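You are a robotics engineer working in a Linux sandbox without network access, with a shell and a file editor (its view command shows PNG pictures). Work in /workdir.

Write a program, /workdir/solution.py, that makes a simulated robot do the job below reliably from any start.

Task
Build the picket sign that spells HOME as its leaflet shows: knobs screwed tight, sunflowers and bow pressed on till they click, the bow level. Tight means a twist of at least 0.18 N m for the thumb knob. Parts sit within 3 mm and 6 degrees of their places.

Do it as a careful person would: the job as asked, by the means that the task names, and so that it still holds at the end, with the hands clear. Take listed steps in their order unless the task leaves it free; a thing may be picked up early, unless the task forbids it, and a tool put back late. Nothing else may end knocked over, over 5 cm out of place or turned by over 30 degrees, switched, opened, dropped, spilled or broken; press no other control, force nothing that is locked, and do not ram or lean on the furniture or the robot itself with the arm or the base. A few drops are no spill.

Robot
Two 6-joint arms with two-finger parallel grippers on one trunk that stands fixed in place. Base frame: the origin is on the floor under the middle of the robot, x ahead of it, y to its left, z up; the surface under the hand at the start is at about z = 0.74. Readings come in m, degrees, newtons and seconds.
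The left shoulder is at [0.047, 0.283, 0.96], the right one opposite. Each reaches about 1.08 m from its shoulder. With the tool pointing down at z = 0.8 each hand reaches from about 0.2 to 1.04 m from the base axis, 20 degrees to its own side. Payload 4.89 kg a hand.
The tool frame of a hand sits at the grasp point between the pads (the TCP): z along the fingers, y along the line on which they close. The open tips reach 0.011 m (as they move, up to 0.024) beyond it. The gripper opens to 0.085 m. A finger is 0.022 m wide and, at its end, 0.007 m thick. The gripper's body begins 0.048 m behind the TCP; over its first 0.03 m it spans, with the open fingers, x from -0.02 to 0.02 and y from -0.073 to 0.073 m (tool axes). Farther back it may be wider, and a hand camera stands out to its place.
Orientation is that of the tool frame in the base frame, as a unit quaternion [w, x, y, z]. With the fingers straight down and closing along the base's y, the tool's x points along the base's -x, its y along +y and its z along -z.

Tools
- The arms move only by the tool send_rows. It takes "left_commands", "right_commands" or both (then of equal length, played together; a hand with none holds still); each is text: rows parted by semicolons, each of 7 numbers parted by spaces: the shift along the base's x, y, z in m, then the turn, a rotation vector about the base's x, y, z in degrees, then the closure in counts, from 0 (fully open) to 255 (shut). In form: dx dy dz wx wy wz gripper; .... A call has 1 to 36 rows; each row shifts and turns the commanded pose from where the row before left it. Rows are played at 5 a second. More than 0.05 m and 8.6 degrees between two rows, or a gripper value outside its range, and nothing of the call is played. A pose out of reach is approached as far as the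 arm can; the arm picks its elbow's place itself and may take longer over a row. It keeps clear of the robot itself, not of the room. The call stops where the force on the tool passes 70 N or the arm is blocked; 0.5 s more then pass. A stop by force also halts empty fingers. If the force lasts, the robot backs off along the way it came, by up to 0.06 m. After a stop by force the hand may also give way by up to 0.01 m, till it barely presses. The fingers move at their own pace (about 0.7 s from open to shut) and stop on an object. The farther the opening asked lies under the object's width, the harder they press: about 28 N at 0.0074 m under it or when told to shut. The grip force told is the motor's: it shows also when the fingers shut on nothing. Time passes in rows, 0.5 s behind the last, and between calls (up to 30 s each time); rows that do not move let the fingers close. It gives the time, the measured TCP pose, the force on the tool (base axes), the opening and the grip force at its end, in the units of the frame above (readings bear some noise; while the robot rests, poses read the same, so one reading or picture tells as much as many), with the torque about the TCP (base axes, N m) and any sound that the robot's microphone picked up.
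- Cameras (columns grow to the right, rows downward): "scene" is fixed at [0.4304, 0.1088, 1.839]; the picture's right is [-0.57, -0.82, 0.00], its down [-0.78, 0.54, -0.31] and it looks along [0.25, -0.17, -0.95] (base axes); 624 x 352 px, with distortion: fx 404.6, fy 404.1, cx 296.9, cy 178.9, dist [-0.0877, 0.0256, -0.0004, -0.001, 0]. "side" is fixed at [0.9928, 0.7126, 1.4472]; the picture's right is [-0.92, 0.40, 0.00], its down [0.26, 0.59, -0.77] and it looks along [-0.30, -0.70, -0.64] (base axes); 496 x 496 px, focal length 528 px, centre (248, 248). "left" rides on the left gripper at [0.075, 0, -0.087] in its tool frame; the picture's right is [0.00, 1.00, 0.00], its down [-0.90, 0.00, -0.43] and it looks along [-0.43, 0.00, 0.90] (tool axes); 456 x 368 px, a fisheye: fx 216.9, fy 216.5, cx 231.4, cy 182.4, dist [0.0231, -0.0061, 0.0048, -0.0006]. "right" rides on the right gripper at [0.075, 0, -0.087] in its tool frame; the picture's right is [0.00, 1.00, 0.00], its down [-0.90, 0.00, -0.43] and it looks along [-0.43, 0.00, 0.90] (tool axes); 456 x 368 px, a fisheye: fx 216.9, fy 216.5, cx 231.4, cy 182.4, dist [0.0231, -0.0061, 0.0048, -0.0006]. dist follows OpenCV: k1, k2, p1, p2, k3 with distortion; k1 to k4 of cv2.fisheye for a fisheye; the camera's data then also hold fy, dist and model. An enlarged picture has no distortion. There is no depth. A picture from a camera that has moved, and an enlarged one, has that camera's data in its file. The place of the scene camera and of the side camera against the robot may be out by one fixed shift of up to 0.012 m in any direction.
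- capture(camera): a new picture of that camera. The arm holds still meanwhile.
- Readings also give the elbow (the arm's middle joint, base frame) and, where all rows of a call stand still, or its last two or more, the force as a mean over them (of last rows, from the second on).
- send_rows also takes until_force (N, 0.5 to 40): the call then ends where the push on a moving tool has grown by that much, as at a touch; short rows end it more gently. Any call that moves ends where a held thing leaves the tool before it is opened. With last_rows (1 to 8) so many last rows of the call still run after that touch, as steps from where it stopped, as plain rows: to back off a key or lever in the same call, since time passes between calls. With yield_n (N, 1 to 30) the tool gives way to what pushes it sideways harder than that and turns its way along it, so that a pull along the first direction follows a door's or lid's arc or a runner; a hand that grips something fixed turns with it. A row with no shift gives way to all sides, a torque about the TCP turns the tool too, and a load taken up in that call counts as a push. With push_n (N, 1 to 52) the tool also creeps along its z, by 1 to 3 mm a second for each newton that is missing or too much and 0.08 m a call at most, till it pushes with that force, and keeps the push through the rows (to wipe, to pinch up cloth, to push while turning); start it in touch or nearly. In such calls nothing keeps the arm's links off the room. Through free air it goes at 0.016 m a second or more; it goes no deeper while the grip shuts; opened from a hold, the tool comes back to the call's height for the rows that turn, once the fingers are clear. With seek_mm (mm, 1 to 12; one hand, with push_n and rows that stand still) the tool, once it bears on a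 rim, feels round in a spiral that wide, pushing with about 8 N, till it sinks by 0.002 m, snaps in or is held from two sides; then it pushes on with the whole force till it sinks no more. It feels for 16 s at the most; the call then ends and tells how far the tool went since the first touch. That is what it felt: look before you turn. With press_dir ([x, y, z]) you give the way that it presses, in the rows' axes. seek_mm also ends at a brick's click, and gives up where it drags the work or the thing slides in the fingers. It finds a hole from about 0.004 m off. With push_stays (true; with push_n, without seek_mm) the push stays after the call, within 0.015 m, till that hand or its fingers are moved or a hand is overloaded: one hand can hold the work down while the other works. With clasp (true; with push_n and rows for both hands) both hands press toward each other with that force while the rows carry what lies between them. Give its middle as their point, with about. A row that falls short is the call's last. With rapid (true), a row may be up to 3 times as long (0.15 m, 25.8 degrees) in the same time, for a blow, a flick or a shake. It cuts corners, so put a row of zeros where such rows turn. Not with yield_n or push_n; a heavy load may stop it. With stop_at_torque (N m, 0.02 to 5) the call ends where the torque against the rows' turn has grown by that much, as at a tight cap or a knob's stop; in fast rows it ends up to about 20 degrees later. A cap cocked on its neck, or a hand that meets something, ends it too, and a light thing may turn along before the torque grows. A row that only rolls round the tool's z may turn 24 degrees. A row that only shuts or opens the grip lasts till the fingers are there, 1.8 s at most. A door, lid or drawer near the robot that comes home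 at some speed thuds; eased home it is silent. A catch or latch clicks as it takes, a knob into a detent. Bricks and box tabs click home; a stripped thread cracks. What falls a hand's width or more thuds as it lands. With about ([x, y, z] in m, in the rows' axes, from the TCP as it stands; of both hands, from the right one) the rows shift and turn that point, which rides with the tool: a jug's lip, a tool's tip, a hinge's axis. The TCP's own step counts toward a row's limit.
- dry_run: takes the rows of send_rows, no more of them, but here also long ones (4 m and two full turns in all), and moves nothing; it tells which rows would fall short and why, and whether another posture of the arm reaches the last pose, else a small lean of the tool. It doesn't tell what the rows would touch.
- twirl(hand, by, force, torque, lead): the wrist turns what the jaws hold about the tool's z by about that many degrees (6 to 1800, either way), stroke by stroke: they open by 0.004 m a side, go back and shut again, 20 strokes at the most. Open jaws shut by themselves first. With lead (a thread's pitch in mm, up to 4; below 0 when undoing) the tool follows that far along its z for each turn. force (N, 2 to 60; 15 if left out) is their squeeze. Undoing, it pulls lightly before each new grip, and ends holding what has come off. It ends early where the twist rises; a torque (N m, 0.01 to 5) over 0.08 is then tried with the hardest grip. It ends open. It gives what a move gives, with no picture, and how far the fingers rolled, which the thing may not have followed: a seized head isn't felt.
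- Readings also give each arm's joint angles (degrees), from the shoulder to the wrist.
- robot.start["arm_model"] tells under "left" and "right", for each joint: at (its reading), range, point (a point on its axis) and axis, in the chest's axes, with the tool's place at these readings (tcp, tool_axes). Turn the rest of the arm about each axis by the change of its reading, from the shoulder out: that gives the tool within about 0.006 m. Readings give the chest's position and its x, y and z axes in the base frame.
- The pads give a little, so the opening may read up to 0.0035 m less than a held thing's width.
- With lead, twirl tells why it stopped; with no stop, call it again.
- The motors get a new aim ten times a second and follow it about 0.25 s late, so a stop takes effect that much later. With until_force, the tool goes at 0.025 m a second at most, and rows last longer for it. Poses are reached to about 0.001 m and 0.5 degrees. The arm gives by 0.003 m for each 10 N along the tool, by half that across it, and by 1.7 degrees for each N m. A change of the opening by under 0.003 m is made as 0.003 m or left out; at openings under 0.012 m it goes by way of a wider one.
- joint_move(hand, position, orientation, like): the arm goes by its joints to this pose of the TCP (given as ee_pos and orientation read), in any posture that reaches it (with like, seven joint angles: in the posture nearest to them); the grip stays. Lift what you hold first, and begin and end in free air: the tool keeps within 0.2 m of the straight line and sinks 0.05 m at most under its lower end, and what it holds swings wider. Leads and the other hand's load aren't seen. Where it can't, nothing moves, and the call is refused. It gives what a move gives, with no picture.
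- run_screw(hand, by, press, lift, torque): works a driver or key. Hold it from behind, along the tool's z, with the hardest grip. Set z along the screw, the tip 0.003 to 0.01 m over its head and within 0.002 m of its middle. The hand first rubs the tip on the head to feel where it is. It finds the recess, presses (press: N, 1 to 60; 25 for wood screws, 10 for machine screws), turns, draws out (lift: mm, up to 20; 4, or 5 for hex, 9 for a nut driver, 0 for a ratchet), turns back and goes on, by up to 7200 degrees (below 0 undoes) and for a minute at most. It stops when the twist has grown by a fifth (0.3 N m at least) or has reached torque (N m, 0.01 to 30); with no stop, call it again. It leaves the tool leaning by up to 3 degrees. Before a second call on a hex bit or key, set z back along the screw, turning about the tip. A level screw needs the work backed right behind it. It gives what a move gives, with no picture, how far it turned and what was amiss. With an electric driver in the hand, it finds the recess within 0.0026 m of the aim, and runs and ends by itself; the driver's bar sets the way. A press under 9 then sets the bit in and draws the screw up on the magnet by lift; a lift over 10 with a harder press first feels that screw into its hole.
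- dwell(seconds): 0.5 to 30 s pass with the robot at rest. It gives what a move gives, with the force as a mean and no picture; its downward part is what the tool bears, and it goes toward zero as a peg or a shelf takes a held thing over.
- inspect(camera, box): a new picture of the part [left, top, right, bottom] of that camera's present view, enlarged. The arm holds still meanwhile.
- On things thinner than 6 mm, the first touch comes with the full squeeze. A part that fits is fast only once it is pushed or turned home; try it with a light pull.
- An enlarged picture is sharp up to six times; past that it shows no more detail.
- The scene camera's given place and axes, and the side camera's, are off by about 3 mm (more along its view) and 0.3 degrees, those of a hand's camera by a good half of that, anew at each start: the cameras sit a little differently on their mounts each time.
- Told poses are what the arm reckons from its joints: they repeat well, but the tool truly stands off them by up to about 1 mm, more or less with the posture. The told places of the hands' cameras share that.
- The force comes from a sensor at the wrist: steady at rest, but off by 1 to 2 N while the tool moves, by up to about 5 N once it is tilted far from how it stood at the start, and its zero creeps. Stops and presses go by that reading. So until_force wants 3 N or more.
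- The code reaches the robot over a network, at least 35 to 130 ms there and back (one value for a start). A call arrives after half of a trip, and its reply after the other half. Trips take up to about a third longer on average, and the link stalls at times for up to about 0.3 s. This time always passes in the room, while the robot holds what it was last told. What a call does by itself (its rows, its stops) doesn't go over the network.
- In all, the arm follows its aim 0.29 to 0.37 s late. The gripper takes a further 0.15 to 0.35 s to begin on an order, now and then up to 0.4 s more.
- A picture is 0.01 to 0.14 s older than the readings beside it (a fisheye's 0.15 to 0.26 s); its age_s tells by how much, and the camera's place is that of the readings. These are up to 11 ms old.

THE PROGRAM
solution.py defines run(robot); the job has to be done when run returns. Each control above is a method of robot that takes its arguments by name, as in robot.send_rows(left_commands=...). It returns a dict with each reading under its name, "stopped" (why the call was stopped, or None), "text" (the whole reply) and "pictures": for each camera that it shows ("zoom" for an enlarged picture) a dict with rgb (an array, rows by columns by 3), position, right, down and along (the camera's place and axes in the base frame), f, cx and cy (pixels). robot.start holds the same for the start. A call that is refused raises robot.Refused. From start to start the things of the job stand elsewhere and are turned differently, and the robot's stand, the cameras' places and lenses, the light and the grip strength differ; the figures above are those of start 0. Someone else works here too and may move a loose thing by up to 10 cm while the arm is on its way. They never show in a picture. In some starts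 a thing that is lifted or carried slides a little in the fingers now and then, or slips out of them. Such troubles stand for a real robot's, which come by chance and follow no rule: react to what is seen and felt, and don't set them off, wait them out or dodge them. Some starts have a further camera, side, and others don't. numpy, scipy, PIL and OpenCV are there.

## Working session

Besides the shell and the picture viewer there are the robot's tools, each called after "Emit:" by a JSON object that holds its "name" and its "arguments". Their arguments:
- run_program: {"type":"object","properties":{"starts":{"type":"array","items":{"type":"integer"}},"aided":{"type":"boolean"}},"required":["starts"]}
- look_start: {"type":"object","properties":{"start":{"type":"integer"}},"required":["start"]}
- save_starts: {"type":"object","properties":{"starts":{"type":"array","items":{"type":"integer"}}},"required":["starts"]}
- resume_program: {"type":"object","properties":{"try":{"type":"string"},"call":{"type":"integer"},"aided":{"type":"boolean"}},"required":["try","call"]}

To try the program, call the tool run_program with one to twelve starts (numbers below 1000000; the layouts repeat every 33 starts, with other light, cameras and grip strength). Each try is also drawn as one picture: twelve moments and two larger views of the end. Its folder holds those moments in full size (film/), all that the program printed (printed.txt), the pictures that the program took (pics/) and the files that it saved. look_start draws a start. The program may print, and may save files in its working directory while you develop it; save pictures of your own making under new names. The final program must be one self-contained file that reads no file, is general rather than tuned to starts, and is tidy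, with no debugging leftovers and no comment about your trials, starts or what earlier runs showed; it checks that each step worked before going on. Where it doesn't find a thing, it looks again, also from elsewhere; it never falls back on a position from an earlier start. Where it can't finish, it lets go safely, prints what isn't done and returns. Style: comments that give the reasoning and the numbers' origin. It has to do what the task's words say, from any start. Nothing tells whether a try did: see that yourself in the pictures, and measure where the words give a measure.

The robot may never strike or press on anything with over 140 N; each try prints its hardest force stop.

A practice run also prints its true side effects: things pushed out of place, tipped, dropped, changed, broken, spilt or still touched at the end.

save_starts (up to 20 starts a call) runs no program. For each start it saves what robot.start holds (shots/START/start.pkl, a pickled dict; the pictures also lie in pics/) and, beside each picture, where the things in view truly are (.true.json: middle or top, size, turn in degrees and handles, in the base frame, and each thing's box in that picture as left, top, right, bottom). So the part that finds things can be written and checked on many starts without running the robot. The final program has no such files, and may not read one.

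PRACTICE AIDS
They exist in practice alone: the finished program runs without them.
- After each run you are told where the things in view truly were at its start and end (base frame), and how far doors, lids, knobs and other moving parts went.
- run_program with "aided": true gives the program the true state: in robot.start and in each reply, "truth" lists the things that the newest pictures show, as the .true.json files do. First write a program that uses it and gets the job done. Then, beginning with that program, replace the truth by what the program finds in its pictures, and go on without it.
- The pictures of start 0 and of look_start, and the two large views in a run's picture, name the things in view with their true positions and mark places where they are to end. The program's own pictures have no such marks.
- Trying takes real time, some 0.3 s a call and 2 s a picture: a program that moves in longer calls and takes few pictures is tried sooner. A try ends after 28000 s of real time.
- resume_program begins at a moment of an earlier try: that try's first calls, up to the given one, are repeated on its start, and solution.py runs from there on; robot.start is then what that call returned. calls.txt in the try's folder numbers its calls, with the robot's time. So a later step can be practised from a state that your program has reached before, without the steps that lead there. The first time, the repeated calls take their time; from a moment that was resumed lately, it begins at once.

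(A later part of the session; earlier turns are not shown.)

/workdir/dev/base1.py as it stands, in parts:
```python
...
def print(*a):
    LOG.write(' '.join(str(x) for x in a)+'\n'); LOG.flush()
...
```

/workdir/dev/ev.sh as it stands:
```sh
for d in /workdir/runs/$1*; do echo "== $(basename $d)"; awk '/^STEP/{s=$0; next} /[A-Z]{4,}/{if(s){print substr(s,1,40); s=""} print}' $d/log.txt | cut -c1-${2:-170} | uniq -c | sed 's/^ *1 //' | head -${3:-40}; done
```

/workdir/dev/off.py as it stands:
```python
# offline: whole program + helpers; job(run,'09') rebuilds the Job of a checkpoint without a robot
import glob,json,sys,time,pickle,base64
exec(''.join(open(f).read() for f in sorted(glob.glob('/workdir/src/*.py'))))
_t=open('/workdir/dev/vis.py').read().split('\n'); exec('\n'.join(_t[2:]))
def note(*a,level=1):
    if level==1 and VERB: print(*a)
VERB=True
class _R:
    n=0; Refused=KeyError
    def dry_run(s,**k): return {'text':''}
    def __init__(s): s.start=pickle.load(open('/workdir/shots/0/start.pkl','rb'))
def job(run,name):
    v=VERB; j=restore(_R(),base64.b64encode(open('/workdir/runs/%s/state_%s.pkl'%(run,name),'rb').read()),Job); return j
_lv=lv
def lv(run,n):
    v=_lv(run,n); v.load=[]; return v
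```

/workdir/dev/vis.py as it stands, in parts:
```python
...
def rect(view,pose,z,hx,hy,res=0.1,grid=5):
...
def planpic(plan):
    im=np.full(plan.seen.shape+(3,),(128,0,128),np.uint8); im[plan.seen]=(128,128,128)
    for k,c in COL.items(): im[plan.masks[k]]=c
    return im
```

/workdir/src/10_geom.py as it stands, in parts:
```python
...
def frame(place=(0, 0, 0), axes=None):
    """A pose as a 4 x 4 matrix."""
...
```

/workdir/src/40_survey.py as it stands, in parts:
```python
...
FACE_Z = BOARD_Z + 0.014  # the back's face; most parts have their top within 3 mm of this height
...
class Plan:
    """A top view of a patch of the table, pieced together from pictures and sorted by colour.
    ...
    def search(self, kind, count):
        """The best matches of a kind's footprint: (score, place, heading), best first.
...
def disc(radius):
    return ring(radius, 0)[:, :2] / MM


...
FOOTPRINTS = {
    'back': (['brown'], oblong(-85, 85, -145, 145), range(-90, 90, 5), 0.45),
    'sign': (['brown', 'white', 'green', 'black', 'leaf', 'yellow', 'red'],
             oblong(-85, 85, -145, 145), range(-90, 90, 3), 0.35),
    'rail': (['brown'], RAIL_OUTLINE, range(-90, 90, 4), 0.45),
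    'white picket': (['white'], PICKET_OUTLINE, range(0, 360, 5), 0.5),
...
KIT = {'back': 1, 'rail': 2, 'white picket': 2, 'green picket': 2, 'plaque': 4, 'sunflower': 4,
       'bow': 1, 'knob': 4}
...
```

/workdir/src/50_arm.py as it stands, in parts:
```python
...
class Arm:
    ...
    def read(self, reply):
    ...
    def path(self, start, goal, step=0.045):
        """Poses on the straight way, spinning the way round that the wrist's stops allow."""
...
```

View /workdir/m.png

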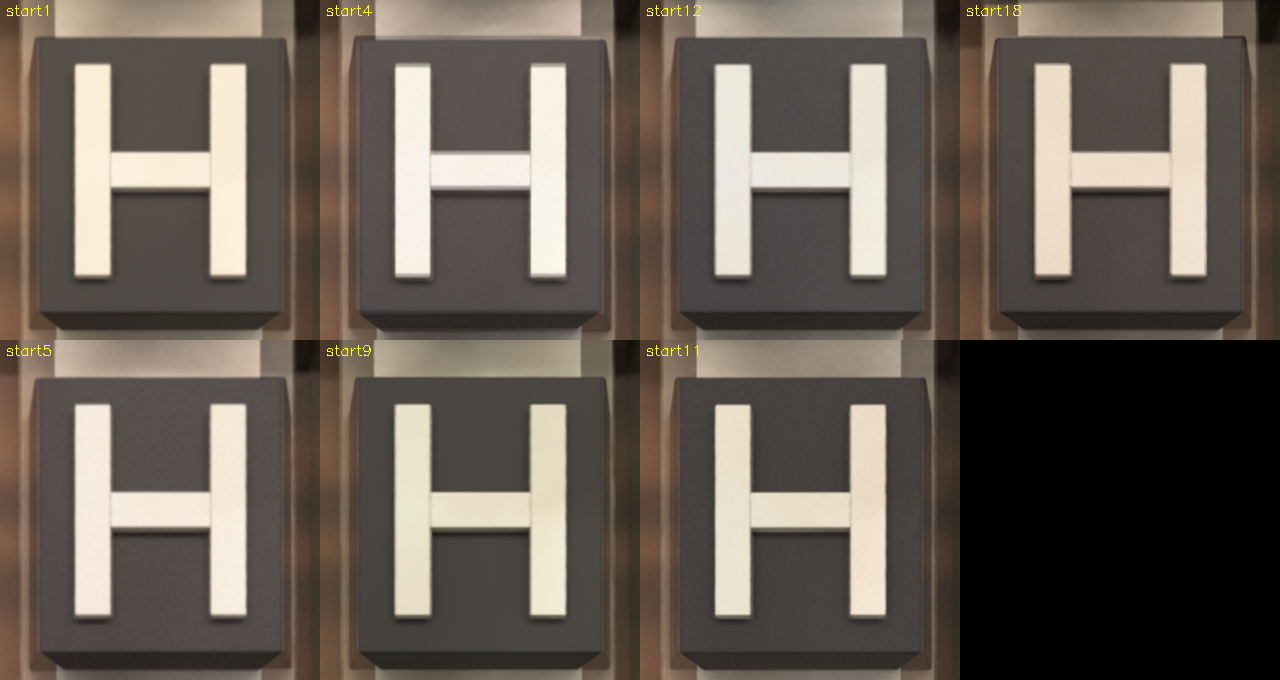

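Emit:
{"name": "run_program", "arguments": {"starts": [13,7,14,16,17,19,6,8]}}

```text
start 13: the program ran to its end; ended at 2865 s after 1319 calls; force stops 0; side effects: none; picture: runs/019_start13/film.png
truly, at the start (base frame, m): sign back middle [0.65, -0.015, 0.769], turned -90.0 degrees; white picket middle [0.597, 0.37, 0.765], turned -90.0 degrees; green picket middle [0.597, 0.285, 0.765], turned -90.0 degrees; white picket middle [0.597, -0.315, 0.765], turned -90.0 degrees; green picket middle [0.612, -0.4, 0.765], turned -90.0 degrees; cross rail middle [0.497, -0.015, 0.761], turned -90.0 degrees; cross rail middle [0.8, -0.015, 0.761], turned -90.0 degrees; letter h plaque middle [0.78, 0.29, 0.757], turned 64.0 degrees; wreath plaque middle [0.83, 0.37, 0.764], turned -96.0 degrees; letter m plaque middle [0.8, -0.211, 0.757], turned -153.0 degrees; letter e plaque middle [0.82, -0.37, 0.757], turned -92.0 degrees; thumb knob middle [0.456, 0.328, 0.753], turned -96.0 degrees; sunflower button middle [0.631, 0.219, 0.759], turned -152.0 degrees; thumb knob middle [0.568, 0.158, 0.758], turned -100.0 degrees; sunflower button middle [0.705, 0.195, 0.759], turned -90.0 degrees; thumb knob middle [0.5, -0.197, 0.758], turned -167.0 degrees
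truly, at the end (base frame, m): sign back middle [0.649, -0.013, 0.769], turned -90.0 degrees; white picket middle [0.649, 0.086, 0.771], turned -90.0 degrees; green picket middle [0.647, 0.02, 0.771], turned -91.0 degrees; white picket middle [0.648, -0.046, 0.771], turned -90.0 degrees; green picket middle [0.647, -0.112, 0.771], turned -90.0 degrees; cross rail middle [0.574, -0.012, 0.776], turned -90.0 degrees; cross rail middle [0.698, -0.014, 0.776], turned -91.0 degrees; letter h plaque middle [0.78, 0.29, 0.757], turned 64.0 degrees; wreath plaque middle [0.832, 0.37, 0.764], turned -94.0 degrees; letter m plaque middle [0.8, -0.211, 0.757], turned -153.0 degrees; letter e plaque middle [0.82, -0.37, 0.757], turned -92.0 degrees; thumb knob middle [0.575, 0.086, 0.79], turned 165.0 degrees; sunflower button middle [0.574, 0.02, 0.792], turned -153.0 degrees; thumb knob middle [0.699, 0.085, 0.79], turned -119.0 degrees; sunflower button middle [0.698, 0.019, 0.792], turned -91.0 degrees; thumb knob middle [0.573, -0.112, 0.79], turned 168.0 degrees
Stopped: the sunflower didn't go on
Not mounted: sunflower, H, wreath, M, E, bow

start 7: the program ran to its end; ended at 1885 s after 812 calls; force stops 0; side effects: none; picture: runs/019_start7/film.png
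truly, at the start (base frame, m): sign back middle [0.65, -0.015, 0.769], turned -90.0 degrees; white picket middle [0.596, 0.37, 0.765], turned -90.0 degrees; green picket middle [0.596, 0.285, 0.765], turned -90.0 degrees; white picket middle [0.596, -0.315, 0.765], turned -90.0 degrees; green picket middle [0.596, -0.4, 0.765], turned -90.0 degrees; cross rail middle [0.497, -0.015, 0.761], turned -90.0 degrees; cross rail middle [0.8, -0.015, 0.761], turned -90.0 degrees; letter h plaque middle [0.77, 0.285, 0.757], turned -90.0 degrees; wreath plaque middle [0.77, 0.37, 0.765], turned -90.0 degrees; letter m plaque middle [0.889, -0.268, 0.748], turned 39.0 degrees; letter e plaque middle [0.809, -0.438, 0.757], turned -147.0 degrees; thumb knob middle [0.641, 0.228, 0.758], turned 59.0 degrees; sunflower button middle [0.634, 0.171, 0.759], turned 132.0 degrees; thumb knob middle [0.575, 0.195, 0.758], turned -90.0 degrees; sunflower button middle [0.704, 0.221, 0.759], turned -176.0 degrees; thumb knob middle [0.474, -0.229, 0.758], turned 136.0 degrees
truly, at the end (base frame, m): sign back middle [0.65, -0.013, 0.769], turned -90.0 degrees; white picket middle [0.649, 0.085, 0.771], turned -90.0 degrees; green picket middle [0.648, 0.019, 0.771], turned -90.0 degrees; white picket middle [0.648, -0.046, 0.771], turned -91.0 degrees; green picket middle [0.647, -0.112, 0.771], turned -90.0 degrees; cross rail middle [0.575, -0.012, 0.776], turned -90.0 degrees; cross rail middle [0.699, -0.013, 0.776], turned -90.0 degrees; letter h plaque middle [0.637, 0.086, 0.78], turned -91.0 degrees; wreath plaque middle [0.636, 0.019, 0.788], turned -90.0 degrees; letter m plaque middle [0.636, -0.045, 0.78], turned -90.0 degrees; letter e plaque middle [0.636, -0.112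, 0.78], turned -90.0 degrees; thumb knob middle [0.699, 0.086, 0.79], turned 39.0 degrees; sunflower button middle [0.699, 0.02, 0.792], turned 134.0 degrees; thumb knob middle [0.575, 0.086, 0.79], turned -100.0 degrees; sunflower button middle [0.575, 0.02, 0.792], turned -177.0 degrees; thumb knob middle [0.574, -0.112, 0.79], turned 108.0 degrees
The sign is finished.

start 14: the program ran to its end; ended at 1784 s after 815 calls; force stops 0; side effects: none; picture: runs/019_start14/film.png
truly, at the start (base frame, m): sign back middle [0.55, 0.035, 0.769], turned -90.0 degrees; white picket middle [0.497, 0.42, 0.765], turned -90.0 degrees; green picket middle [0.497, 0.335, 0.765], turned -90.0 degrees; white picket middle [0.497, -0.265, 0.765], turned -90.0 degrees; green picket middle [0.51, -0.354, 0.765], turned -96.0 degrees; cross rail middle [0.397, 0.035, 0.761], turned -90.0 degrees; cross rail middle [0.7, 0.035, 0.761], turned -90.0 degrees; letter h plaque middle [0.721, 0.333, 0.757], turned 2.0 degrees; wreath plaque middle [0.701, 0.423, 0.765], turned -143.0 degrees; letter m plaque middle [0.68, -0.394, 0.757], turned -115.0 degrees; letter e plaque middle [0.709, -0.268, 0.757], turned 51.0 degrees; thumb knob middle [0.375, 0.278, 0.758], turned -127.0 degrees; sunflower button middle [0.381, 0.203, 0.759], turned 90.0 degrees; thumb knob middle [0.485, 0.278, 0.758], turned -172.0 degrees; sunflower button middle [0.597, 0.224, 0.759], turned -96.0 degrees; thumb knob middle [0.378, -0.17, 0.758], turned -149.0 degrees
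truly, at the end (base frame, m): sign back middle [0.549, 0.036, 0.769], turned -90.0 degrees; white picket middle [0.547, 0.134, 0.771], turned -90.0 degrees; green picket middle [0.547, 0.068, 0.771], turned -90.0 degrees; white picket middle [0.547, 0.003, 0.771], turned -90.0 degrees; green picket middle [0.547, -0.064, 0.771], turned -90.0 degrees; cross rail middle [0.473, 0.035, 0.776], turned -90.0 degrees; cross rail middle [0.597, 0.035, 0.776], turned -90.0 degrees; letter h plaque middle [0.535, 0.134, 0.78], turned 90.0 degrees; wreath plaque middle [0.535, 0.068, 0.788], turned -90.0 degrees; letter m plaque middle [0.535, 0.003, 0.78], turned -90.0 degrees; letter e plaque middle [0.535, -0.063, 0.78], turned -89.0 degrees; thumb knob middle [0.473, 0.135, 0.79], turned -150.0 degrees; sunflower button middle [0.473, 0.069, 0.792], turned 91.0 degrees; thumb knob middle [0.597, 0.135, 0.79], turned 165.0 degrees; sunflower button middle [0.597, 0.069, 0.792], turned -96.0 degrees; thumb knob middle [0.473, -0.063, 0.79], turned -173.0 degrees
The sign is finished.

start 16: the program ran to its end; ended at 1792 s after 792 calls; force stops 0; side effects: none; picture: runs/019_start16/film.png
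truly, at the start (base frame, m): sign back middle [0.7, 0.035, 0.769], turned -90.0 degrees; white picket middle [0.658, 0.435, 0.765], turned -72.0 degrees; green picket middle [0.646, 0.335, 0.765], turned -90.0 degrees; white picket middle [0.647, -0.265, 0.765], turned -90.0 degrees; green picket middle [0.658, -0.388, 0.759], turned 68.0 degrees; cross rail middle [0.547, 0.035, 0.761], turned -90.0 degrees; cross rail middle [0.85, 0.035, 0.761], turned -90.0 degrees; letter h plaque middle [0.82, 0.335, 0.757], turned -90.0 degrees; wreath plaque middle [0.85, 0.435, 0.765], turned 71.0 degrees; letter m plaque middle [0.997, -0.242, 0.748], turned -154.0 degrees; letter e plaque middle [0.82, -0.198, 0.757], turned 73.0 degrees; thumb knob middle [0.572, 0.262, 0.758], turned -36.0 degrees; sunflower button middle [0.686, 0.262, 0.759], turned -84.0 degrees; thumb knob middle [0.625, 0.245, 0.758], turned -90.0 degrees; sunflower button middle [0.755, 0.245, 0.759], turned -90.0 degrees; thumb knob middle [0.533, -0.197, 0.758], turned -78.0 degrees
truly, at the end (base frame, m): sign back middle [0.699, 0.036, 0.769], turned -90.0 degrees; white picket middle [0.698, 0.135, 0.771], turned -90.0 degrees; green picket middle [0.698, 0.069, 0.771], turned -90.0 degrees; white picket middle [0.698, 0.003, 0.771], turned -90.0 degrees; green picket middle [0.698, -0.063, 0.771], turned -90.0 degrees; cross rail middle [0.624, 0.036, 0.776], turned -90.0 degrees; cross rail middle [0.748, 0.037, 0.776], turned -90.0 degrees; letter h plaque middle [0.686, 0.135, 0.78], turned -90.0 degrees; wreath plaque middle [0.686, 0.069, 0.788], turned -90.0 degrees; letter m plaque middle [0.686, 0.003, 0.78], turned -90.0 degrees; letter e plaque middle [0.687, -0.063,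 0.78], turned -90.0 degrees; thumb knob middle [0.624, 0.135, 0.79], turned -58.0 degrees; sunflower button middle [0.624, 0.069, 0.792], turned -84.0 degrees; thumb knob middle [0.748, 0.135, 0.79], turned -106.0 degrees; sunflower button middle [0.748, 0.069, 0.792], turned -90.0 degrees; thumb knob middle [0.624, -0.063, 0.79], turned -103.0 degrees
The sign is finished.

start 17: the program ran to its end; ended at 2918 s after 1384 calls; force stops 0; side effects: none; picture: runs/019_start17/film.png
truly, at the start (base frame, m): sign back middle [0.7, -0.015, 0.769], turned -90.0 degrees; white picket middle [0.646, 0.37, 0.765], turned -90.0 degrees; green picket middle [0.646, 0.285, 0.765], turned -90.0 degrees; white picket middle [0.646, -0.315, 0.765], turned -90.0 degrees; green picket middle [0.646, -0.4, 0.765], turned -90.0 degrees; cross rail middle [0.547, -0.015, 0.761], turned -90.0 degrees; cross rail middle [0.85, -0.015, 0.761], turned -90.0 degrees; letter h plaque middle [0.85, 0.27, 0.757], turned -60.0 degrees; wreath plaque middle [0.809, 0.39, 0.765], turned -151.0 degrees; letter m plaque middle [0.992, -0.354, 0.748], turned -7.0 degrees; letter e plaque middle [0.858, -0.322, 0.757], turned 71.0 degrees; thumb knob middle [0.517, 0.225, 0.758], turned -29.0 degrees; sunflower button middle [0.532, 0.16, 0.759], turned 123.0 degrees; thumb knob middle [0.582, 0.228, 0.758], turned -123.0 degrees; sunflower button middle [0.739, 0.203, 0.759], turned 9.0 degrees; thumb knob middle [0.559, -0.192, 0.758], turned -67.0 degrees
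truly, at the end (base frame, m): sign back middle [0.699, -0.013, 0.769], turned -90.0 degrees; white picket middle [0.698, 0.085, 0.771], turned -90.0 degrees; green picket middle [0.697, 0.019, 0.771], turned -90.0 degrees; white picket middle [0.697, -0.046, 0.771], turned -91.0 degrees; green picket middle [0.697, -0.113, 0.771], turned -90.0 degrees; cross rail middle [0.624, -0.013, 0.776], turned -91.0 degrees; cross rail middle [0.748, -0.014, 0.776], turned -90.0 degrees; letter h plaque middle [0.85, 0.27, 0.757], turned -60.0 degrees; wreath plaque middle [0.809, 0.39, 0.765], turned -151.0 degrees; letter m plaque middle [0.992, -0.354, 0.748], turned -7.0 degrees; letter e plaque middle [0.858, -0.322, 0.757], turned 71.0 degrees; thumb knob middle [0.624, 0.086, 0.79], turned -56.0 degrees; sunflower button middle [0.623, 0.02, 0.792], turned 123.0 degrees; thumb knob middle [0.748, 0.085, 0.79], turned -149.0 degrees; sunflower button middle [0.747, 0.019, 0.792], turned 79.0 degrees; thumb knob middle [0.623, -0.112, 0.79], turned -87.0 degrees
Stopped: the sunflower didn't go on
Not mounted: sunflower, H, wreath, M, E, bow

start 19: the program ran to its end; ended at 1760 s after 820 calls; force stops 0; side effects: none; picture: runs/019_start19/film.png
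truly, at the start (base frame, m): sign back middle [0.7, -0.065, 0.769], turned -90.0 degrees; white picket middle [0.646, 0.32, 0.765], turned -90.0 degrees; green picket middle [0.646, 0.235, 0.765], turned -90.0 degrees; white picket middle [0.647, -0.365, 0.765], turned -90.0 degrees; green picket middle [0.647, -0.45, 0.765], turned -90.0 degrees; cross rail middle [0.547, -0.065, 0.761], turned -90.0 degrees; cross rail middle [0.85, -0.065, 0.761], turned -90.0 degrees; letter h plaque middle [0.82, 0.235, 0.757], turned -90.0 degrees; wreath plaque middle [0.855, 0.33, 0.765], turned 73.0 degrees; letter m plaque middle [0.842, -0.417, 0.757], turned -20.0 degrees; letter e plaque middle [0.828, -0.285, 0.757], turned 64.0 degrees; thumb knob middle [0.517, 0.164, 0.758], turned 120.0 degrees; sunflower button middle [0.69, 0.145, 0.759], turned -90.0 degrees; thumb knob middle [0.625, 0.145, 0.758], turned -90.0 degrees; sunflower button middle [0.755, 0.145, 0.759], turned -90.0 degrees; thumb knob middle [0.519, -0.296, 0.758], turned 89.0 degrees
truly, at the end (base frame, m): sign back middle [0.699, -0.063, 0.769], turned -90.0 degrees; white picket middle [0.698, 0.035, 0.771], turned -91.0 degrees; green picket middle [0.697, -0.031, 0.771], turned -91.0 degrees; white picket middle [0.696, -0.097, 0.771], turned -90.0 degrees; green picket middle [0.696, -0.163, 0.771], turned -90.0 degrees; cross rail middle [0.624, -0.063, 0.776], turned -90.0 degrees; cross rail middle [0.748, -0.064, 0.776], turned -90.0 degrees; letter h plaque middle [0.687, 0.036, 0.78], turned -91.0 degrees; wreath plaque middle [0.685, -0.031, 0.788], turned -92.0 degrees; letter m plaque middle [0.685, -0.096, 0.78], turned -90.0 degrees; letter e plaque middle [0.685, -0.162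, 0.78], turned -90.0 degrees; thumb knob middle [0.624, 0.036, 0.79], turned 93.0 degrees; sunflower button middle [0.624, -0.03, 0.792], turned -91.0 degrees; thumb knob middle [0.748, 0.035, 0.79], turned -114.0 degrees; sunflower button middle [0.748, -0.031, 0.792], turned -91.0 degrees; thumb knob middle [0.623, -0.162, 0.79], turned 71.0 degrees
The sign is finished.

start 6: the program ran to its end; ended at 1797 s after 865 calls; force stops 0; side effects: none; picture: runs/019_start6/film.png
truly, at the start (base frame, m): sign back middle [0.7, -0.015, 0.769], turned -90.0 degrees; white picket middle [0.663, 0.373, 0.765], turned 90.0 degrees; green picket middle [0.647, 0.285, 0.765], turned -90.0 degrees; white picket middle [0.646, -0.315, 0.765], turned -90.0 degrees; green picket middle [0.646, -0.4, 0.765], turned -90.0 degrees; cross rail middle [0.547, -0.015, 0.761], turned -90.0 degrees; cross rail middle [0.85, -0.015, 0.761], turned -90.0 degrees; letter h plaque middle [0.82, 0.285, 0.757], turned -90.0 degrees; wreath plaque middle [0.88, 0.38, 0.764], turned 142.0 degrees; letter m plaque middle [0.823, -0.224, 0.757], turned 152.0 degrees; letter e plaque middle [0.888, -0.424, 0.755], turned 44.0 degrees; thumb knob middle [0.507, 0.278, 0.753], turned 176.0 degrees; sunflower button middle [0.628, 0.171, 0.759], turned 5.0 degrees; thumb knob middle [0.55, 0.228, 0.758], turned 100.0 degrees; sunflower button middle [0.755, 0.195, 0.759], turned -90.0 degrees; thumb knob middle [0.537, -0.206, 0.758], turned 85.0 degrees
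truly, at the end (base frame, m): sign back middle [0.698, -0.012, 0.769], turned -90.0 degrees; white picket middle [0.697, 0.087, 0.771], turned -91.0 degrees; green picket middle [0.697, 0.021, 0.771], turned -90.0 degrees; white picket middle [0.696, -0.045, 0.771], turned -90.0 degrees; green picket middle [0.696, -0.111, 0.771], turned -90.0 degrees; cross rail middle [0.623, -0.011, 0.776], turned -91.0 degrees; cross rail middle [0.747, -0.012, 0.776], turned -90.0 degrees; letter h plaque middle [0.686, 0.087, 0.78], turned -91.0 degrees; wreath plaque middle [0.686, 0.022, 0.788], turned -91.0 degrees; letter m plaque middle [0.685, -0.044, 0.78], turned -91.0 degrees; letter e plaque middle [0.684, -0.111, 0.78], turned -90.0 degrees; thumb knob middle [0.624, 0.088, 0.79], turned 158.0 degrees; sunflower button middle [0.623, 0.022, 0.792], turned 6.0 degrees; thumb knob middle [0.748, 0.087, 0.79], turned 76.0 degrees; sunflower button middle [0.747, 0.021, 0.792], turned -91.0 degrees; thumb knob middle [0.622, -0.11, 0.79], turned 60.0 degrees
The sign is finished.

start 8: the program ran to its end; ended at 1914 s after 954 calls; force stops 0; side effects: none; picture: runs/019_start8/film.png
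truly, at the start (base frame, m): sign back middle [0.8, -0.065, 0.769], turned -90.0 degrees; white picket middle [0.747, 0.32, 0.765], turned -90.0 degrees; green picket middle [0.747, 0.235, 0.765], turned -90.0 degrees; white picket middle [0.746, -0.365, 0.765], turned -90.0 degrees; green picket middle [0.776, -0.491, 0.761], turned -52.0 degrees; cross rail middle [0.647, -0.065, 0.761], turned -90.0 degrees; cross rail middle [0.95, -0.065, 0.761], turned -90.0 degrees; letter h plaque middle [0.921, 0.226, 0.757], turned 9.0 degrees; wreath plaque middle [0.942, 0.311, 0.765], turned 58.0 degrees; letter m plaque middle [0.996, -0.482, 0.754], turned -65.0 degrees; letter e plaque middle [0.958, -0.304, 0.757], turned 94.0 degrees; thumb knob middle [0.721, 0.157, 0.758], turned -65.0 degrees; sunflower button middle [0.79, 0.145, 0.759], turned -90.0 degrees; thumb knob middle [0.606, 0.178, 0.753], turned 134.0 degrees; sunflower button middle [0.855, 0.145, 0.759], turned -90.0 degrees; thumb knob middle [0.617, -0.309, 0.758], turned -116.0 degrees
truly, at the end (base frame, m): sign back middle [0.798, -0.063, 0.769], turned -90.0 degrees; white picket middle [0.797, 0.035, 0.771], turned -90.0 degrees; green picket middle [0.796, -0.031, 0.771], turned -90.0 degrees; white picket middle [0.797, -0.096, 0.771], turned -90.0 degrees; green picket middle [0.796, -0.162, 0.771], turned -90.0 degrees; cross rail middle [0.722, -0.063, 0.776], turned -90.0 degrees; cross rail middle [0.846, -0.063, 0.776], turned -90.0 degrees; letter h plaque middle [0.785, 0.035, 0.78], turned 90.0 degrees; wreath plaque middle [0.785, -0.03, 0.788], turned -90.0 degrees; letter m plaque middle [0.785, -0.096, 0.78], turned -90.0 degrees; letter e plaque middle [0.785,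 -0.162, 0.78], turned -90.0 degrees; thumb knob middle [0.847, 0.036, 0.79], turned -84.0 degrees; sunflower button middle [0.723, -0.03, 0.792], turned -89.0 degrees; thumb knob middle [0.723, 0.036, 0.79], turned 150.0 degrees; sunflower button middle [0.847, -0.03, 0.792], turned -90.0 degrees; thumb knob middle [0.723, -0.162, 0.79], turned -137.0 degrees
The sign is finished.
```

```bash
cd /workdir; dev/ev.sh 019 200 22
```

```text
== 019_start13
STEP 7 knob (-62.0, 99.0, 18.0) t 686.6
  plan RESTAGE left (180, 27.2, 0, [-0.0, 0.0, 0.0]) pitch 40 open 43 cost 4.1 goal [571.  161.  751.3] tilt 15.0 head 120.00
    DROPPED at [572.9 160.8 779.3] tilt 0.3 head 2.51 757.9
STEP 13 sunflower (-62.0, -33.0, 18.0) t
  MISS 1
  MISS 2
  MISS 3
  MISS 4
  MISS 5
  MISS 6
  MISS 7
  MISS 8
  MISS 9
  MISS 10
  MISS 11
  MISS 12
  MISS 13
  MISS 14
== 019_start14
== 019_start16
== 019_start17
STEP 5 rail (-62.0, 0, 9.0) t 413.0
    DROPPED at [547.8 -15.  782. ] tilt 0.3 head -0.48 444.6
STEP 10 sunflower (62.0, 33.0, 18.0) t 1
    DROPPED at [745.1  69.8 830.3] tilt 0.2 head -0.54 1389.1
  plan RESTAGE left (30, 37, 0, [-0.3, -0.0, -6.0]) pitch 150 open 53 cost 45.8 goal [738.6 195.3 770.7] tilt 105.0 head -174.95
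STEP 13 sunflower (-62.0, -33.0, 18.0) t
  MISS 1
  MISS 2
  MISS 3
  MISS 4
  MISS 5
  MISS 6
  MISS 7
  MISS 8
  MISS 9
  MISS 10
  MISS 11
  MISS 12
  MISS 13
  MISS 14
== 019_start19
== 019_start6
STEP 7 knob (-62.0, 99.0, 18.0) t 617.1
  plan RESTAGE left (180, 27.2, 0, [-0.0, -0.0, 0.0]) pitch 30 open 43 cost 4.4 goal [676.2 166.1 749.8] tilt 5.0 head -179.93
STEP 16 M (0, -33.0, 9.0) t 1598.3
    PUSHED: height 0.4 off [0.46 0.21] 
== 019_start7
STEP 7 knob (-62.0, 99.0, 18.0) t 634.6
    MOVED
== 019_start8
STEP 3 green picket (0, -99.0, 0) t 236.
    DROPPED at [ 777.7 -344.4  830. ] tilt 3.0 head 16.80 264.0
STEP 7 knob (-62.0, 99.0, 18.0) t 622.8
  plan RESTAGE left (180, 27.2, 0, [-0.0, 0.0, 0.0]) pitch 30 open 43 cost 3.4 goal [715.  114.1 749.8] tilt 5.0 head -149.53
STEP 15 wreath (0, 33.0, 9.0) t 1548.0
    DROPPED at [858.7 166.9 827.9] tilt 0.7 head 86.21 1578.7
STEP 16 M (0, -33.0, 9.0) t 1625.4
  plan RESTAGE right (270, 56, -10, [-0.0, 0.0, 0.0]) pitch -30 open 72 cost 7.1 goal [ 775.2 -274.   749. ] tilt 0.0 head 0.09
STEP 18 bow (18.0, 33.0, 34.7) t 1788.8
  plan RESTAGE left (180, 46, 0, [-0.0, 0.0, 0.0]) pitch -20 open 62 cost 2.4 goal [805.5 145.4 749. ] tilt 0.0 head 149.95
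```

```bash
cd /workdir && for s in 13 17; do awk '/^STEP 13/{p=1} p{print}' runs/019_start$s/log.txt | cut -c1-260 | head -36; echo; grep stock runs/019_start$s/log.txt | head -8 | grep -E "sunfl|knob|bow"; done
```

```text
STEP 13 sunflower (-62.0, -33.0, 18.0) t 1583.5
  MISS 1
  stock back []
  stock rail []
  stock white picket []
  stock green picket []
  stock plaque [(0.86, [779.0, 291.0], 150.0), (0.84, [817.0, -371.0], 0.0), (0.83, [799.0, -213.0], 120.0), (0.81, [829.0, 371.0], 0.0)]
  stock sunflower []
  stock bow [(0.55, [805.0, 173.0], 160.0)]
  stock knob []
  stock back []
  stock rail []
  stock white picket []
  stock green picket []
  stock plaque [(0.86, [779.0, 291.0], 150.0), (0.84, [817.0, -371.0], 0.0), (0.83, [799.0, -213.0], 120.0), (0.81, [829.0, 371.0], 0.0)]
  stock sunflower []
  stock bow [(0.55, [805.0, 173.0], 160.0)]
  stock knob []
  stock back []
  stock rail []
  stock white picket []
  stock green picket []
  stock plaque [(0.86, [779.0, 291.0], 150.0), (0.84, [817.0, -371.0], 0.0), (0.83, [799.0, -213.0], 120.0), (0.81, [829.0, 371.0], 0.0)]
  stock sunflower []
  stock bow [(0.55, [805.0, 173.0], 160.0)]
  stock knob []
    refind []
    refind []
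  MISS 2
  stock back []
  stock rail []
  stock white picket []
  stock green picket []
  stock plaque [(0.85, [779.0, 291.0], 150.0), (0.83, [799.0, -211.0], 120.0), (0.82, [817.0, -371.0], 0.0), (0.82, [829.0, 369.0], 0.0)]
  stock sunflower []
  stock bow [(0.51, [805.0, 171.0], 160.0)]

  stock sunflower [(0.94, [703.0, 199.0], 0.0), (0.94, [631.0, 223.0], 0.0), (0.91, [635.0, -243.0], 0.0)]
  stock bow [(0.52, [803.0, 175.0], 160.0)]
  stock knob [(0.82, [569.0, 161.0], 0.0), (0.76, [499.0, -193.0], 0.0), (0.72, [573.0, -221.0], 0.0), (0.5, [471.0, 333.0], 0.0)]
STEP 13 sunflower (-62.0, -33.0, 18.0) t 1621.5
  MISS 1
  stock back []
  stock rail []
  stock white picket []
  stock green picket []
  stock plaque [(0.91, [856.0, -324.0], 160.0), (0.88, [980.0, -358.0], 170.0), (0.87, [848.0, 270.0], 30.0), (0.73, [808.0, 390.0], 120.0)]
  stock sunflower []
  stock bow [(0.57, [954.0, 242.0], 110.0)]
  stock knob []
  stock back []
  stock rail []
  stock white picket []
  stock green picket []
  stock plaque [(0.91, [856.0, -324.0], 160.0), (0.88, [980.0, -358.0], 170.0), (0.87, [848.0, 270.0], 30.0), (0.73, [808.0, 390.0], 120.0)]
  stock sunflower []
  stock bow [(0.57, [954.0, 242.0], 110.0)]
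  stock knob []
  stock back []
  stock rail []
  stock white picket []
  stock green picket []
  stock plaque [(0.91, [856.0, -324.0], 160.0), (0.88, [980.0, -358.0], 170.0), (0.87, [848.0, 270.0], 30.0), (0.73, [808.0, 390.0], 120.0)]
  stock sunflower []
  stock bow [(0.57, [954.0, 242.0], 110.0)]
  stock knob []
    refind []
    refind []
  MISS 2
  stock back []
  stock rail []
  stock white picket []
  stock green picket []
  stock plaque [(0.9, [856.0, -324.0], 160.0), (0.88, [980.0, -356.0], 170.0), (0.88, [848.0, 270.0], 30.0), (0.72, [806.0, 390.0], 120.0)]
  stock sunflower []
  stock bow [(0.58, [954.0, 242.0], 110.0)]

  stock sunflower [(0.94, [742.0, 202.0], 0.0), (0.93, [746.0, -214.0], 0.0), (0.89, [536.0, 158.0], 0.0)]
  stock bow [(0.57, [956.0, 242.0], 110.0)]
  stock knob [(0.83, [560.0, -192.0], 0.0), (0.8, [586.0, 226.0], 0.0), (0.78, [656.0, -198.0], 0.0), (0.62, [524.0, 222.0], 0.0)]
```

```bash
cd /workdir && ls runs/019_start13/film | head -20; cat > /tmp/a.py <<'EOF'
exec(open('/workdir/dev/off.py').read())
ims=[]
for run in ('019_start13','019_start17'):
    row=[cv2.resize(lv(run,n).rgb.astype(np.uint8)[:,:,::-1],None,fx=1,fy=1) for n in (3,4,5)]
    ims.append(np.hstack(row))
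cv2.imwrite('/workdir/m.png',np.vstack(ims))
EOF
python3 /tmp/a.py
```

```text
00_0s.png
01_55s.png
02_110s.png
03_181s.png
04_283s.png
05_442s.png
06_932s.png
07_1219s.png
08_1559s.png
09_1920s.png
10_2362s.png
11_2865s.png
```

View /workdir/m.png

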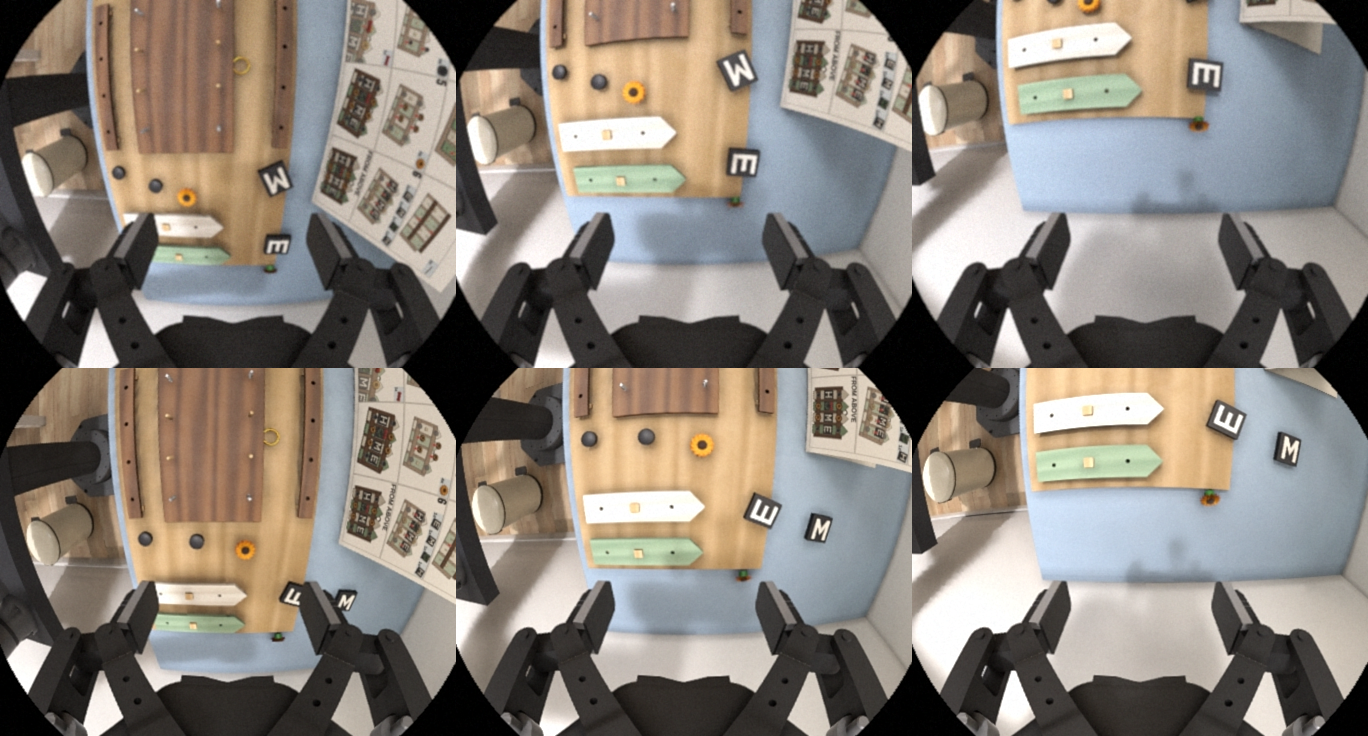

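```bash
cd /workdir && cat > /tmp/a.py <<'EOF'
exec(open('/workdir/dev/off.py').read())
rows=[]
for run,c in (('019_start13',(0.80,-0.445)),('019_start17',(0.815,-0.445))):
    row=[];row2=[]
    for n in (4,5,10,11,16,17):
        v=lv(run,n); v.load=[]
        pl=Plan([v],np.array(c)-.05,np.array(c)+.05,0.0005)
        im=rect(v,frame([*c,FACE_Z]),0,50,50,0.5,0)
        row.append(im); row2.append(planpic(pl)[::-1,::-1][:200,:200])
    rows+= [np.hstack(row),np.hstack(row2)]
cv2.imwrite('/workdir/m.png',np.vstack(rows))
EOF
python3 /tmp/a.py
```

```text
(no output)
```

View /workdir/m.png

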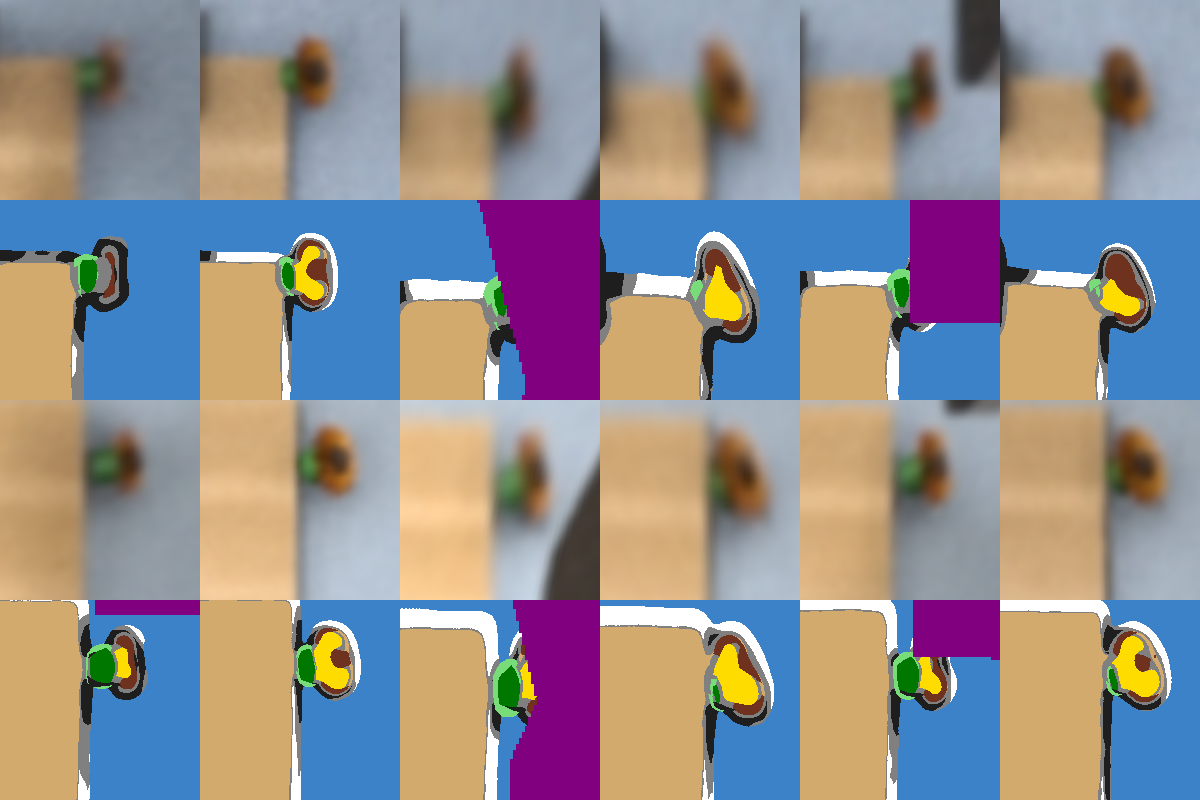

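```bash
cd /workdir && awk '/^STEP 10/{p=1} /^STEP 11/{p=0} p{print}' runs/019_start17/log.txt | cut -c1-260 | grep -v "shows"; cat > /tmp/a.py <<'EOF'
exec(open('/workdir/dev/off.py').read())
import os
VERB=False
for d in sorted(glob.glob('/workdir/runs/01[579]_*')):
    run=os.path.basename(d)
    if not os.path.exists(d+'/state_00.pkl'): continue
    j=job(run,'00'); views=[lv(run,n) for n in range(6)]
    plan = Plan(views, j.room.table.min(0), j.room.table.max(0), 0.002, room=j.room)
    for kind,count in KIT.items():
        if kind=='knob': break
        plan.search(kind,count)
    out=[]
    for cols,r in ((['yellow','leaf'],7),(['yellow','leaf'],9),(['yellow','leaf','green'],8)):
        FOOTPRINTS['x']=(cols,disc(r),[0],0.02); o=plan.open.copy()
        out.append([(round(float(s),2),(p[:2]*1000).round().astype(int).tolist()) for s,p,h in plan.search('x',2)]); plan.open=o
    print(run,*out)
EOF
python3 /tmp/a.py
```

```text
STEP 10 sunflower (62.0, 33.0, 18.0) t 1351.5
    refind [(0.86, [-4.0, 1.0], 0.0)]
      poses ['0.73@0', '0.70@2', '0.70@2', '0.70@2', '0.69@2', '-0.05@174', '-0.06@170']
  located sunflower [738.  202.6 749.6] tilt 0.0 head -0.75 share 0.68 views 158 
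  plan direct left (0, 37, 0, [0.0, -0.0, 0.0]) pitch 0 open 53 cost 0.0 goal [748.1  18.2 781. ] tilt 0.0 head -0.81
    refit [738.7 203.  749.9] tilt 0.1 head -0.01
    refit [738.6 203.1 750. ] tilt 0.3 head -0.08
    gripped 0.0365 hold [-0.1 -0.5 29.9] tilt 179.6 head -179.80
    in hand 163 shift [-0.52  0.06  0.01] turn [ 0.   -0.01 -0.  ] share 0.82 w 0.0365
    DROPPED at [745.1  69.8 830.3] tilt 0.2 head -0.54 1389.1
    refind [(0.74, [-5.0, 91.0], 0.0)]
      poses ['0.32@0', '1.03@169', '1.02@168', '1.03@177', '1.01@169', '0.72@10', '0.27@173']
  located sunflower [741.7 163.1 769.7] tilt 176.9 head -0.06 share 0.83 views 164 
  plan RESTAGE left (30, 37, 0, [-0.3, -0.0, -6.0]) pitch 150 open 53 cost 45.8 goal [738.6 195.3 770.7] tilt 105.0 head -174.95
    refit [742.  163.2 769.4] tilt 176.8 head 149.91
    refit [742.  163.3 769.5] tilt 175.9 head 148.29
    gripped 0.0355 hold [-4.6  0.3  8.7] tilt 28.9 head -31.91
    in hand 169 shift [-0.46  0.83  0.03] turn [ 0.02  0.   -0.01] share 0.90 w 0.0355
    in hand 170 shift [-0.47  0.04  0.77] turn [ 0.02  0.   -0.01] share 0.92 w 0.0355
    refind [(0.85, [16.0, -22.0], 0.0)]
      poses ['0.79@0', '0.75@3', '0.76@3', '0.75@3', '0.77@3', '-0.06@179', '-0.12@178']
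  located sunflower [749.  182.3 749.3] tilt 0.0 head -2.80 share 0.74 views 171 
  plan direct left (0, 37, 0, [0.0, -0.0, 0.0]) pitch 0 open 53 cost 0.0 goal [748.1  18.2 781. ] tilt 0.0 head -0.81
    refit [749.1 182.5 749. ] tilt 0.1 head -0.14
    refit [749.1 182.5 749.1] tilt 0.2 head -0.61
    gripped 0.036 hold [-0.5  0.  29.7] tilt 179.7 head -179.62
    in hand 176 shift [-0.16  0.07 -0.03] turn [ 0.   -0.02  0.  ] share 0.79 w 0.036
    sign [177] [-0.49  0.3   0.48] turn 0.37 share 0.68 854
    in hand 178 shift [ 0.32  0.01 -0.39] turn [ 0.   -0.02 -0.  ] share 0.79 w 0.036
    host 179 [0.13 0.39 0.  ] share 0.86 52 
    down: height 1.9 off [-0.2   0.29] force [-1.  -1.6  1.7] True 
    press: sunk 1.2 force [-4.49  0.31 10.9 ] snap
    sign [180] [-0.06 -0.01  0.41] turn -0.08 share 0.68 890
    check 181 [-0.04  0.61] turn 0.22 shares [0.87]
checkpoint 11 call 640
015_start1 [(0.28, [732, 30]), (0.26, [732, 10])] [(0.2, [736, 28]), (0.17, [732, 4])] [(0.2, [734, 28]), (0.18, [732, 6])]
015_start10 [(0.38, [783, -4]), (0.06, [773, -24])] [(0.27, [783, -6]), (0.04, [771, -24])] [(0.29, [783, -6]), (0.04, [773, -28])]
015_start13 [(0.74, [811, -445]), (0.45, [735, -21])] [(0.67, [811, -447]), (0.36, [735, -19])] [(0.66, [811, -445]), (0.37, [735, -19])]
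015_start15 [(0.38, [834, -23]), (0.34, [832, -3])] [(0.32, [834, -23]), (0.24, [834, -3])] [(0.32, [836, -23]), (0.27, [834, -7])]
015_start18 [(0.26, [840, -118]), (0.25, [826, -100])] [(0.21, [832, -106]), (0.14, [832, -130])] [(0.21, [834, -106]), (0.16, [840, -120])]
015_start4 [(0.38, [784, 44]), (0.16, [786, 26])] [(0.3, [786, 44]), (0.14, [786, 22])] [(0.32, [786, 44]), (0.15, [786, 24])]
015_start6 [(0.36, [782, -28]), (0.32, [782, -8])] [(0.28, [784, -28]), (0.25, [784, -10])] [(0.28, [784, -28]), (0.26, [784, -10])]
015_start8 [(0.11, [888, -58]), (0.02, [866, -50])] [(0.08, [884, -66])] [(0.09, [886, -66]), (0.04, [892, -52])]
017_start1 [(0.29, [731, 31]), (0.23, [731, 11])] [(0.21, [733, 33]), (0.16, [733, 7])] [(0.22, [733, 31]), (0.18, [733, 9])]
017_start11 [(0.4, [832, -52]), (0.3, [832, -72])] [(0.31, [834, -54]), (0.21, [834, -74])] [(0.33, [834, -54]), (0.25, [836, -70])]
017_start12 [(0.37, [730, -2]), (0.3, [730, -24])] [(0.25, [732, -2]), (0.23, [734, -24])] [(0.28, [732, -2]), (0.24, [732, -22])]
017_start13 [(0.62, [811, -445]), (0.42, [733, -21])] [(0.61, [811, -447]), (0.35, [735, -21])] [(0.62, [811, -445]), (0.36, [735, -21])]
017_start18 [(0.25, [840, -116]), (0.19, [830, -104])] [(0.22, [840, -118]), (0.14, [832, -100])] [(0.22, [838, -116]), (0.14, [832, -102])]
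017_start4 [(0.4, [786, 42]), (0.21, [778, 22])] [(0.31, [786, 42]), (0.13, [776, 22])] [(0.34, [786, 42]), (0.15, [778, 18])]
017_start5 [(0.28, [681, -4]), (0.26, [683, -22])] [(0.24, [683, -4]), (0.23, [685, -22])] [(0.24, [683, -4]), (0.22, [685, -22])]
017_start9 [(0.28, [733, -72]), (0.22, [731, -52])] [(0.25, [733, -72]), (0.17, [733, -54])] [(0.25, [735, -72]), (0.18, [733, -56])]
019_start13 [(0.57, [811, -445]), (0.38, [739, -17])] [(0.53, [811, -447]), (0.31, [737, -19])] [(0.52, [811, -445]), (0.33, [739, -19])]
019_start14 [(0.33, [633, 44]), (0.27, [637, 24])] [(0.24, [635, 46]), (0.24, [637, 24])] [(0.25, [635, 44]), (0.25, [637, 24])]
019_start16 [(0.41, [783, 42]), (0.27, [787, 24])] [(0.32, [785, 40]), (0.19, [785, 22])] [(0.33, [785, 40]), (0.22, [787, 24])]
019_start17 [(0.68, [832, -454]), (0.38, [846, -460])] [(0.67, [834, -456]), (0.24, [786, -4])] [(0.64, [834, -454]), (0.25, [786, -24])]
019_start19 [(0.32, [780, -49]), (0.23, [790, -65])] [(0.25, [782, -51]), (0.17, [784, -69])] [(0.25, [782, -51]), (0.19, [784, -67])]
019_start6 [(0.41, [781, -8]), (0.3, [781, -28])] [(0.3, [783, -8]), (0.25, [783, -30])] [(0.31, [783, -8]), (0.26, [783, -28])]
019_start7 [(0.33, [734, -24]), (0.33, [736, -6])] [(0.27, [736, -4]), (0.26, [738, -24])] [(0.44, [476, -376]), (0.31, [476, -434])]
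019_start8 [(0.15, [886, -58]), (0.11, [876, -74])] [(0.12, [884, -66]), (0.04, [880, -84])] [(0.12, [884, -66]), (0.09, [894, -54])]
```

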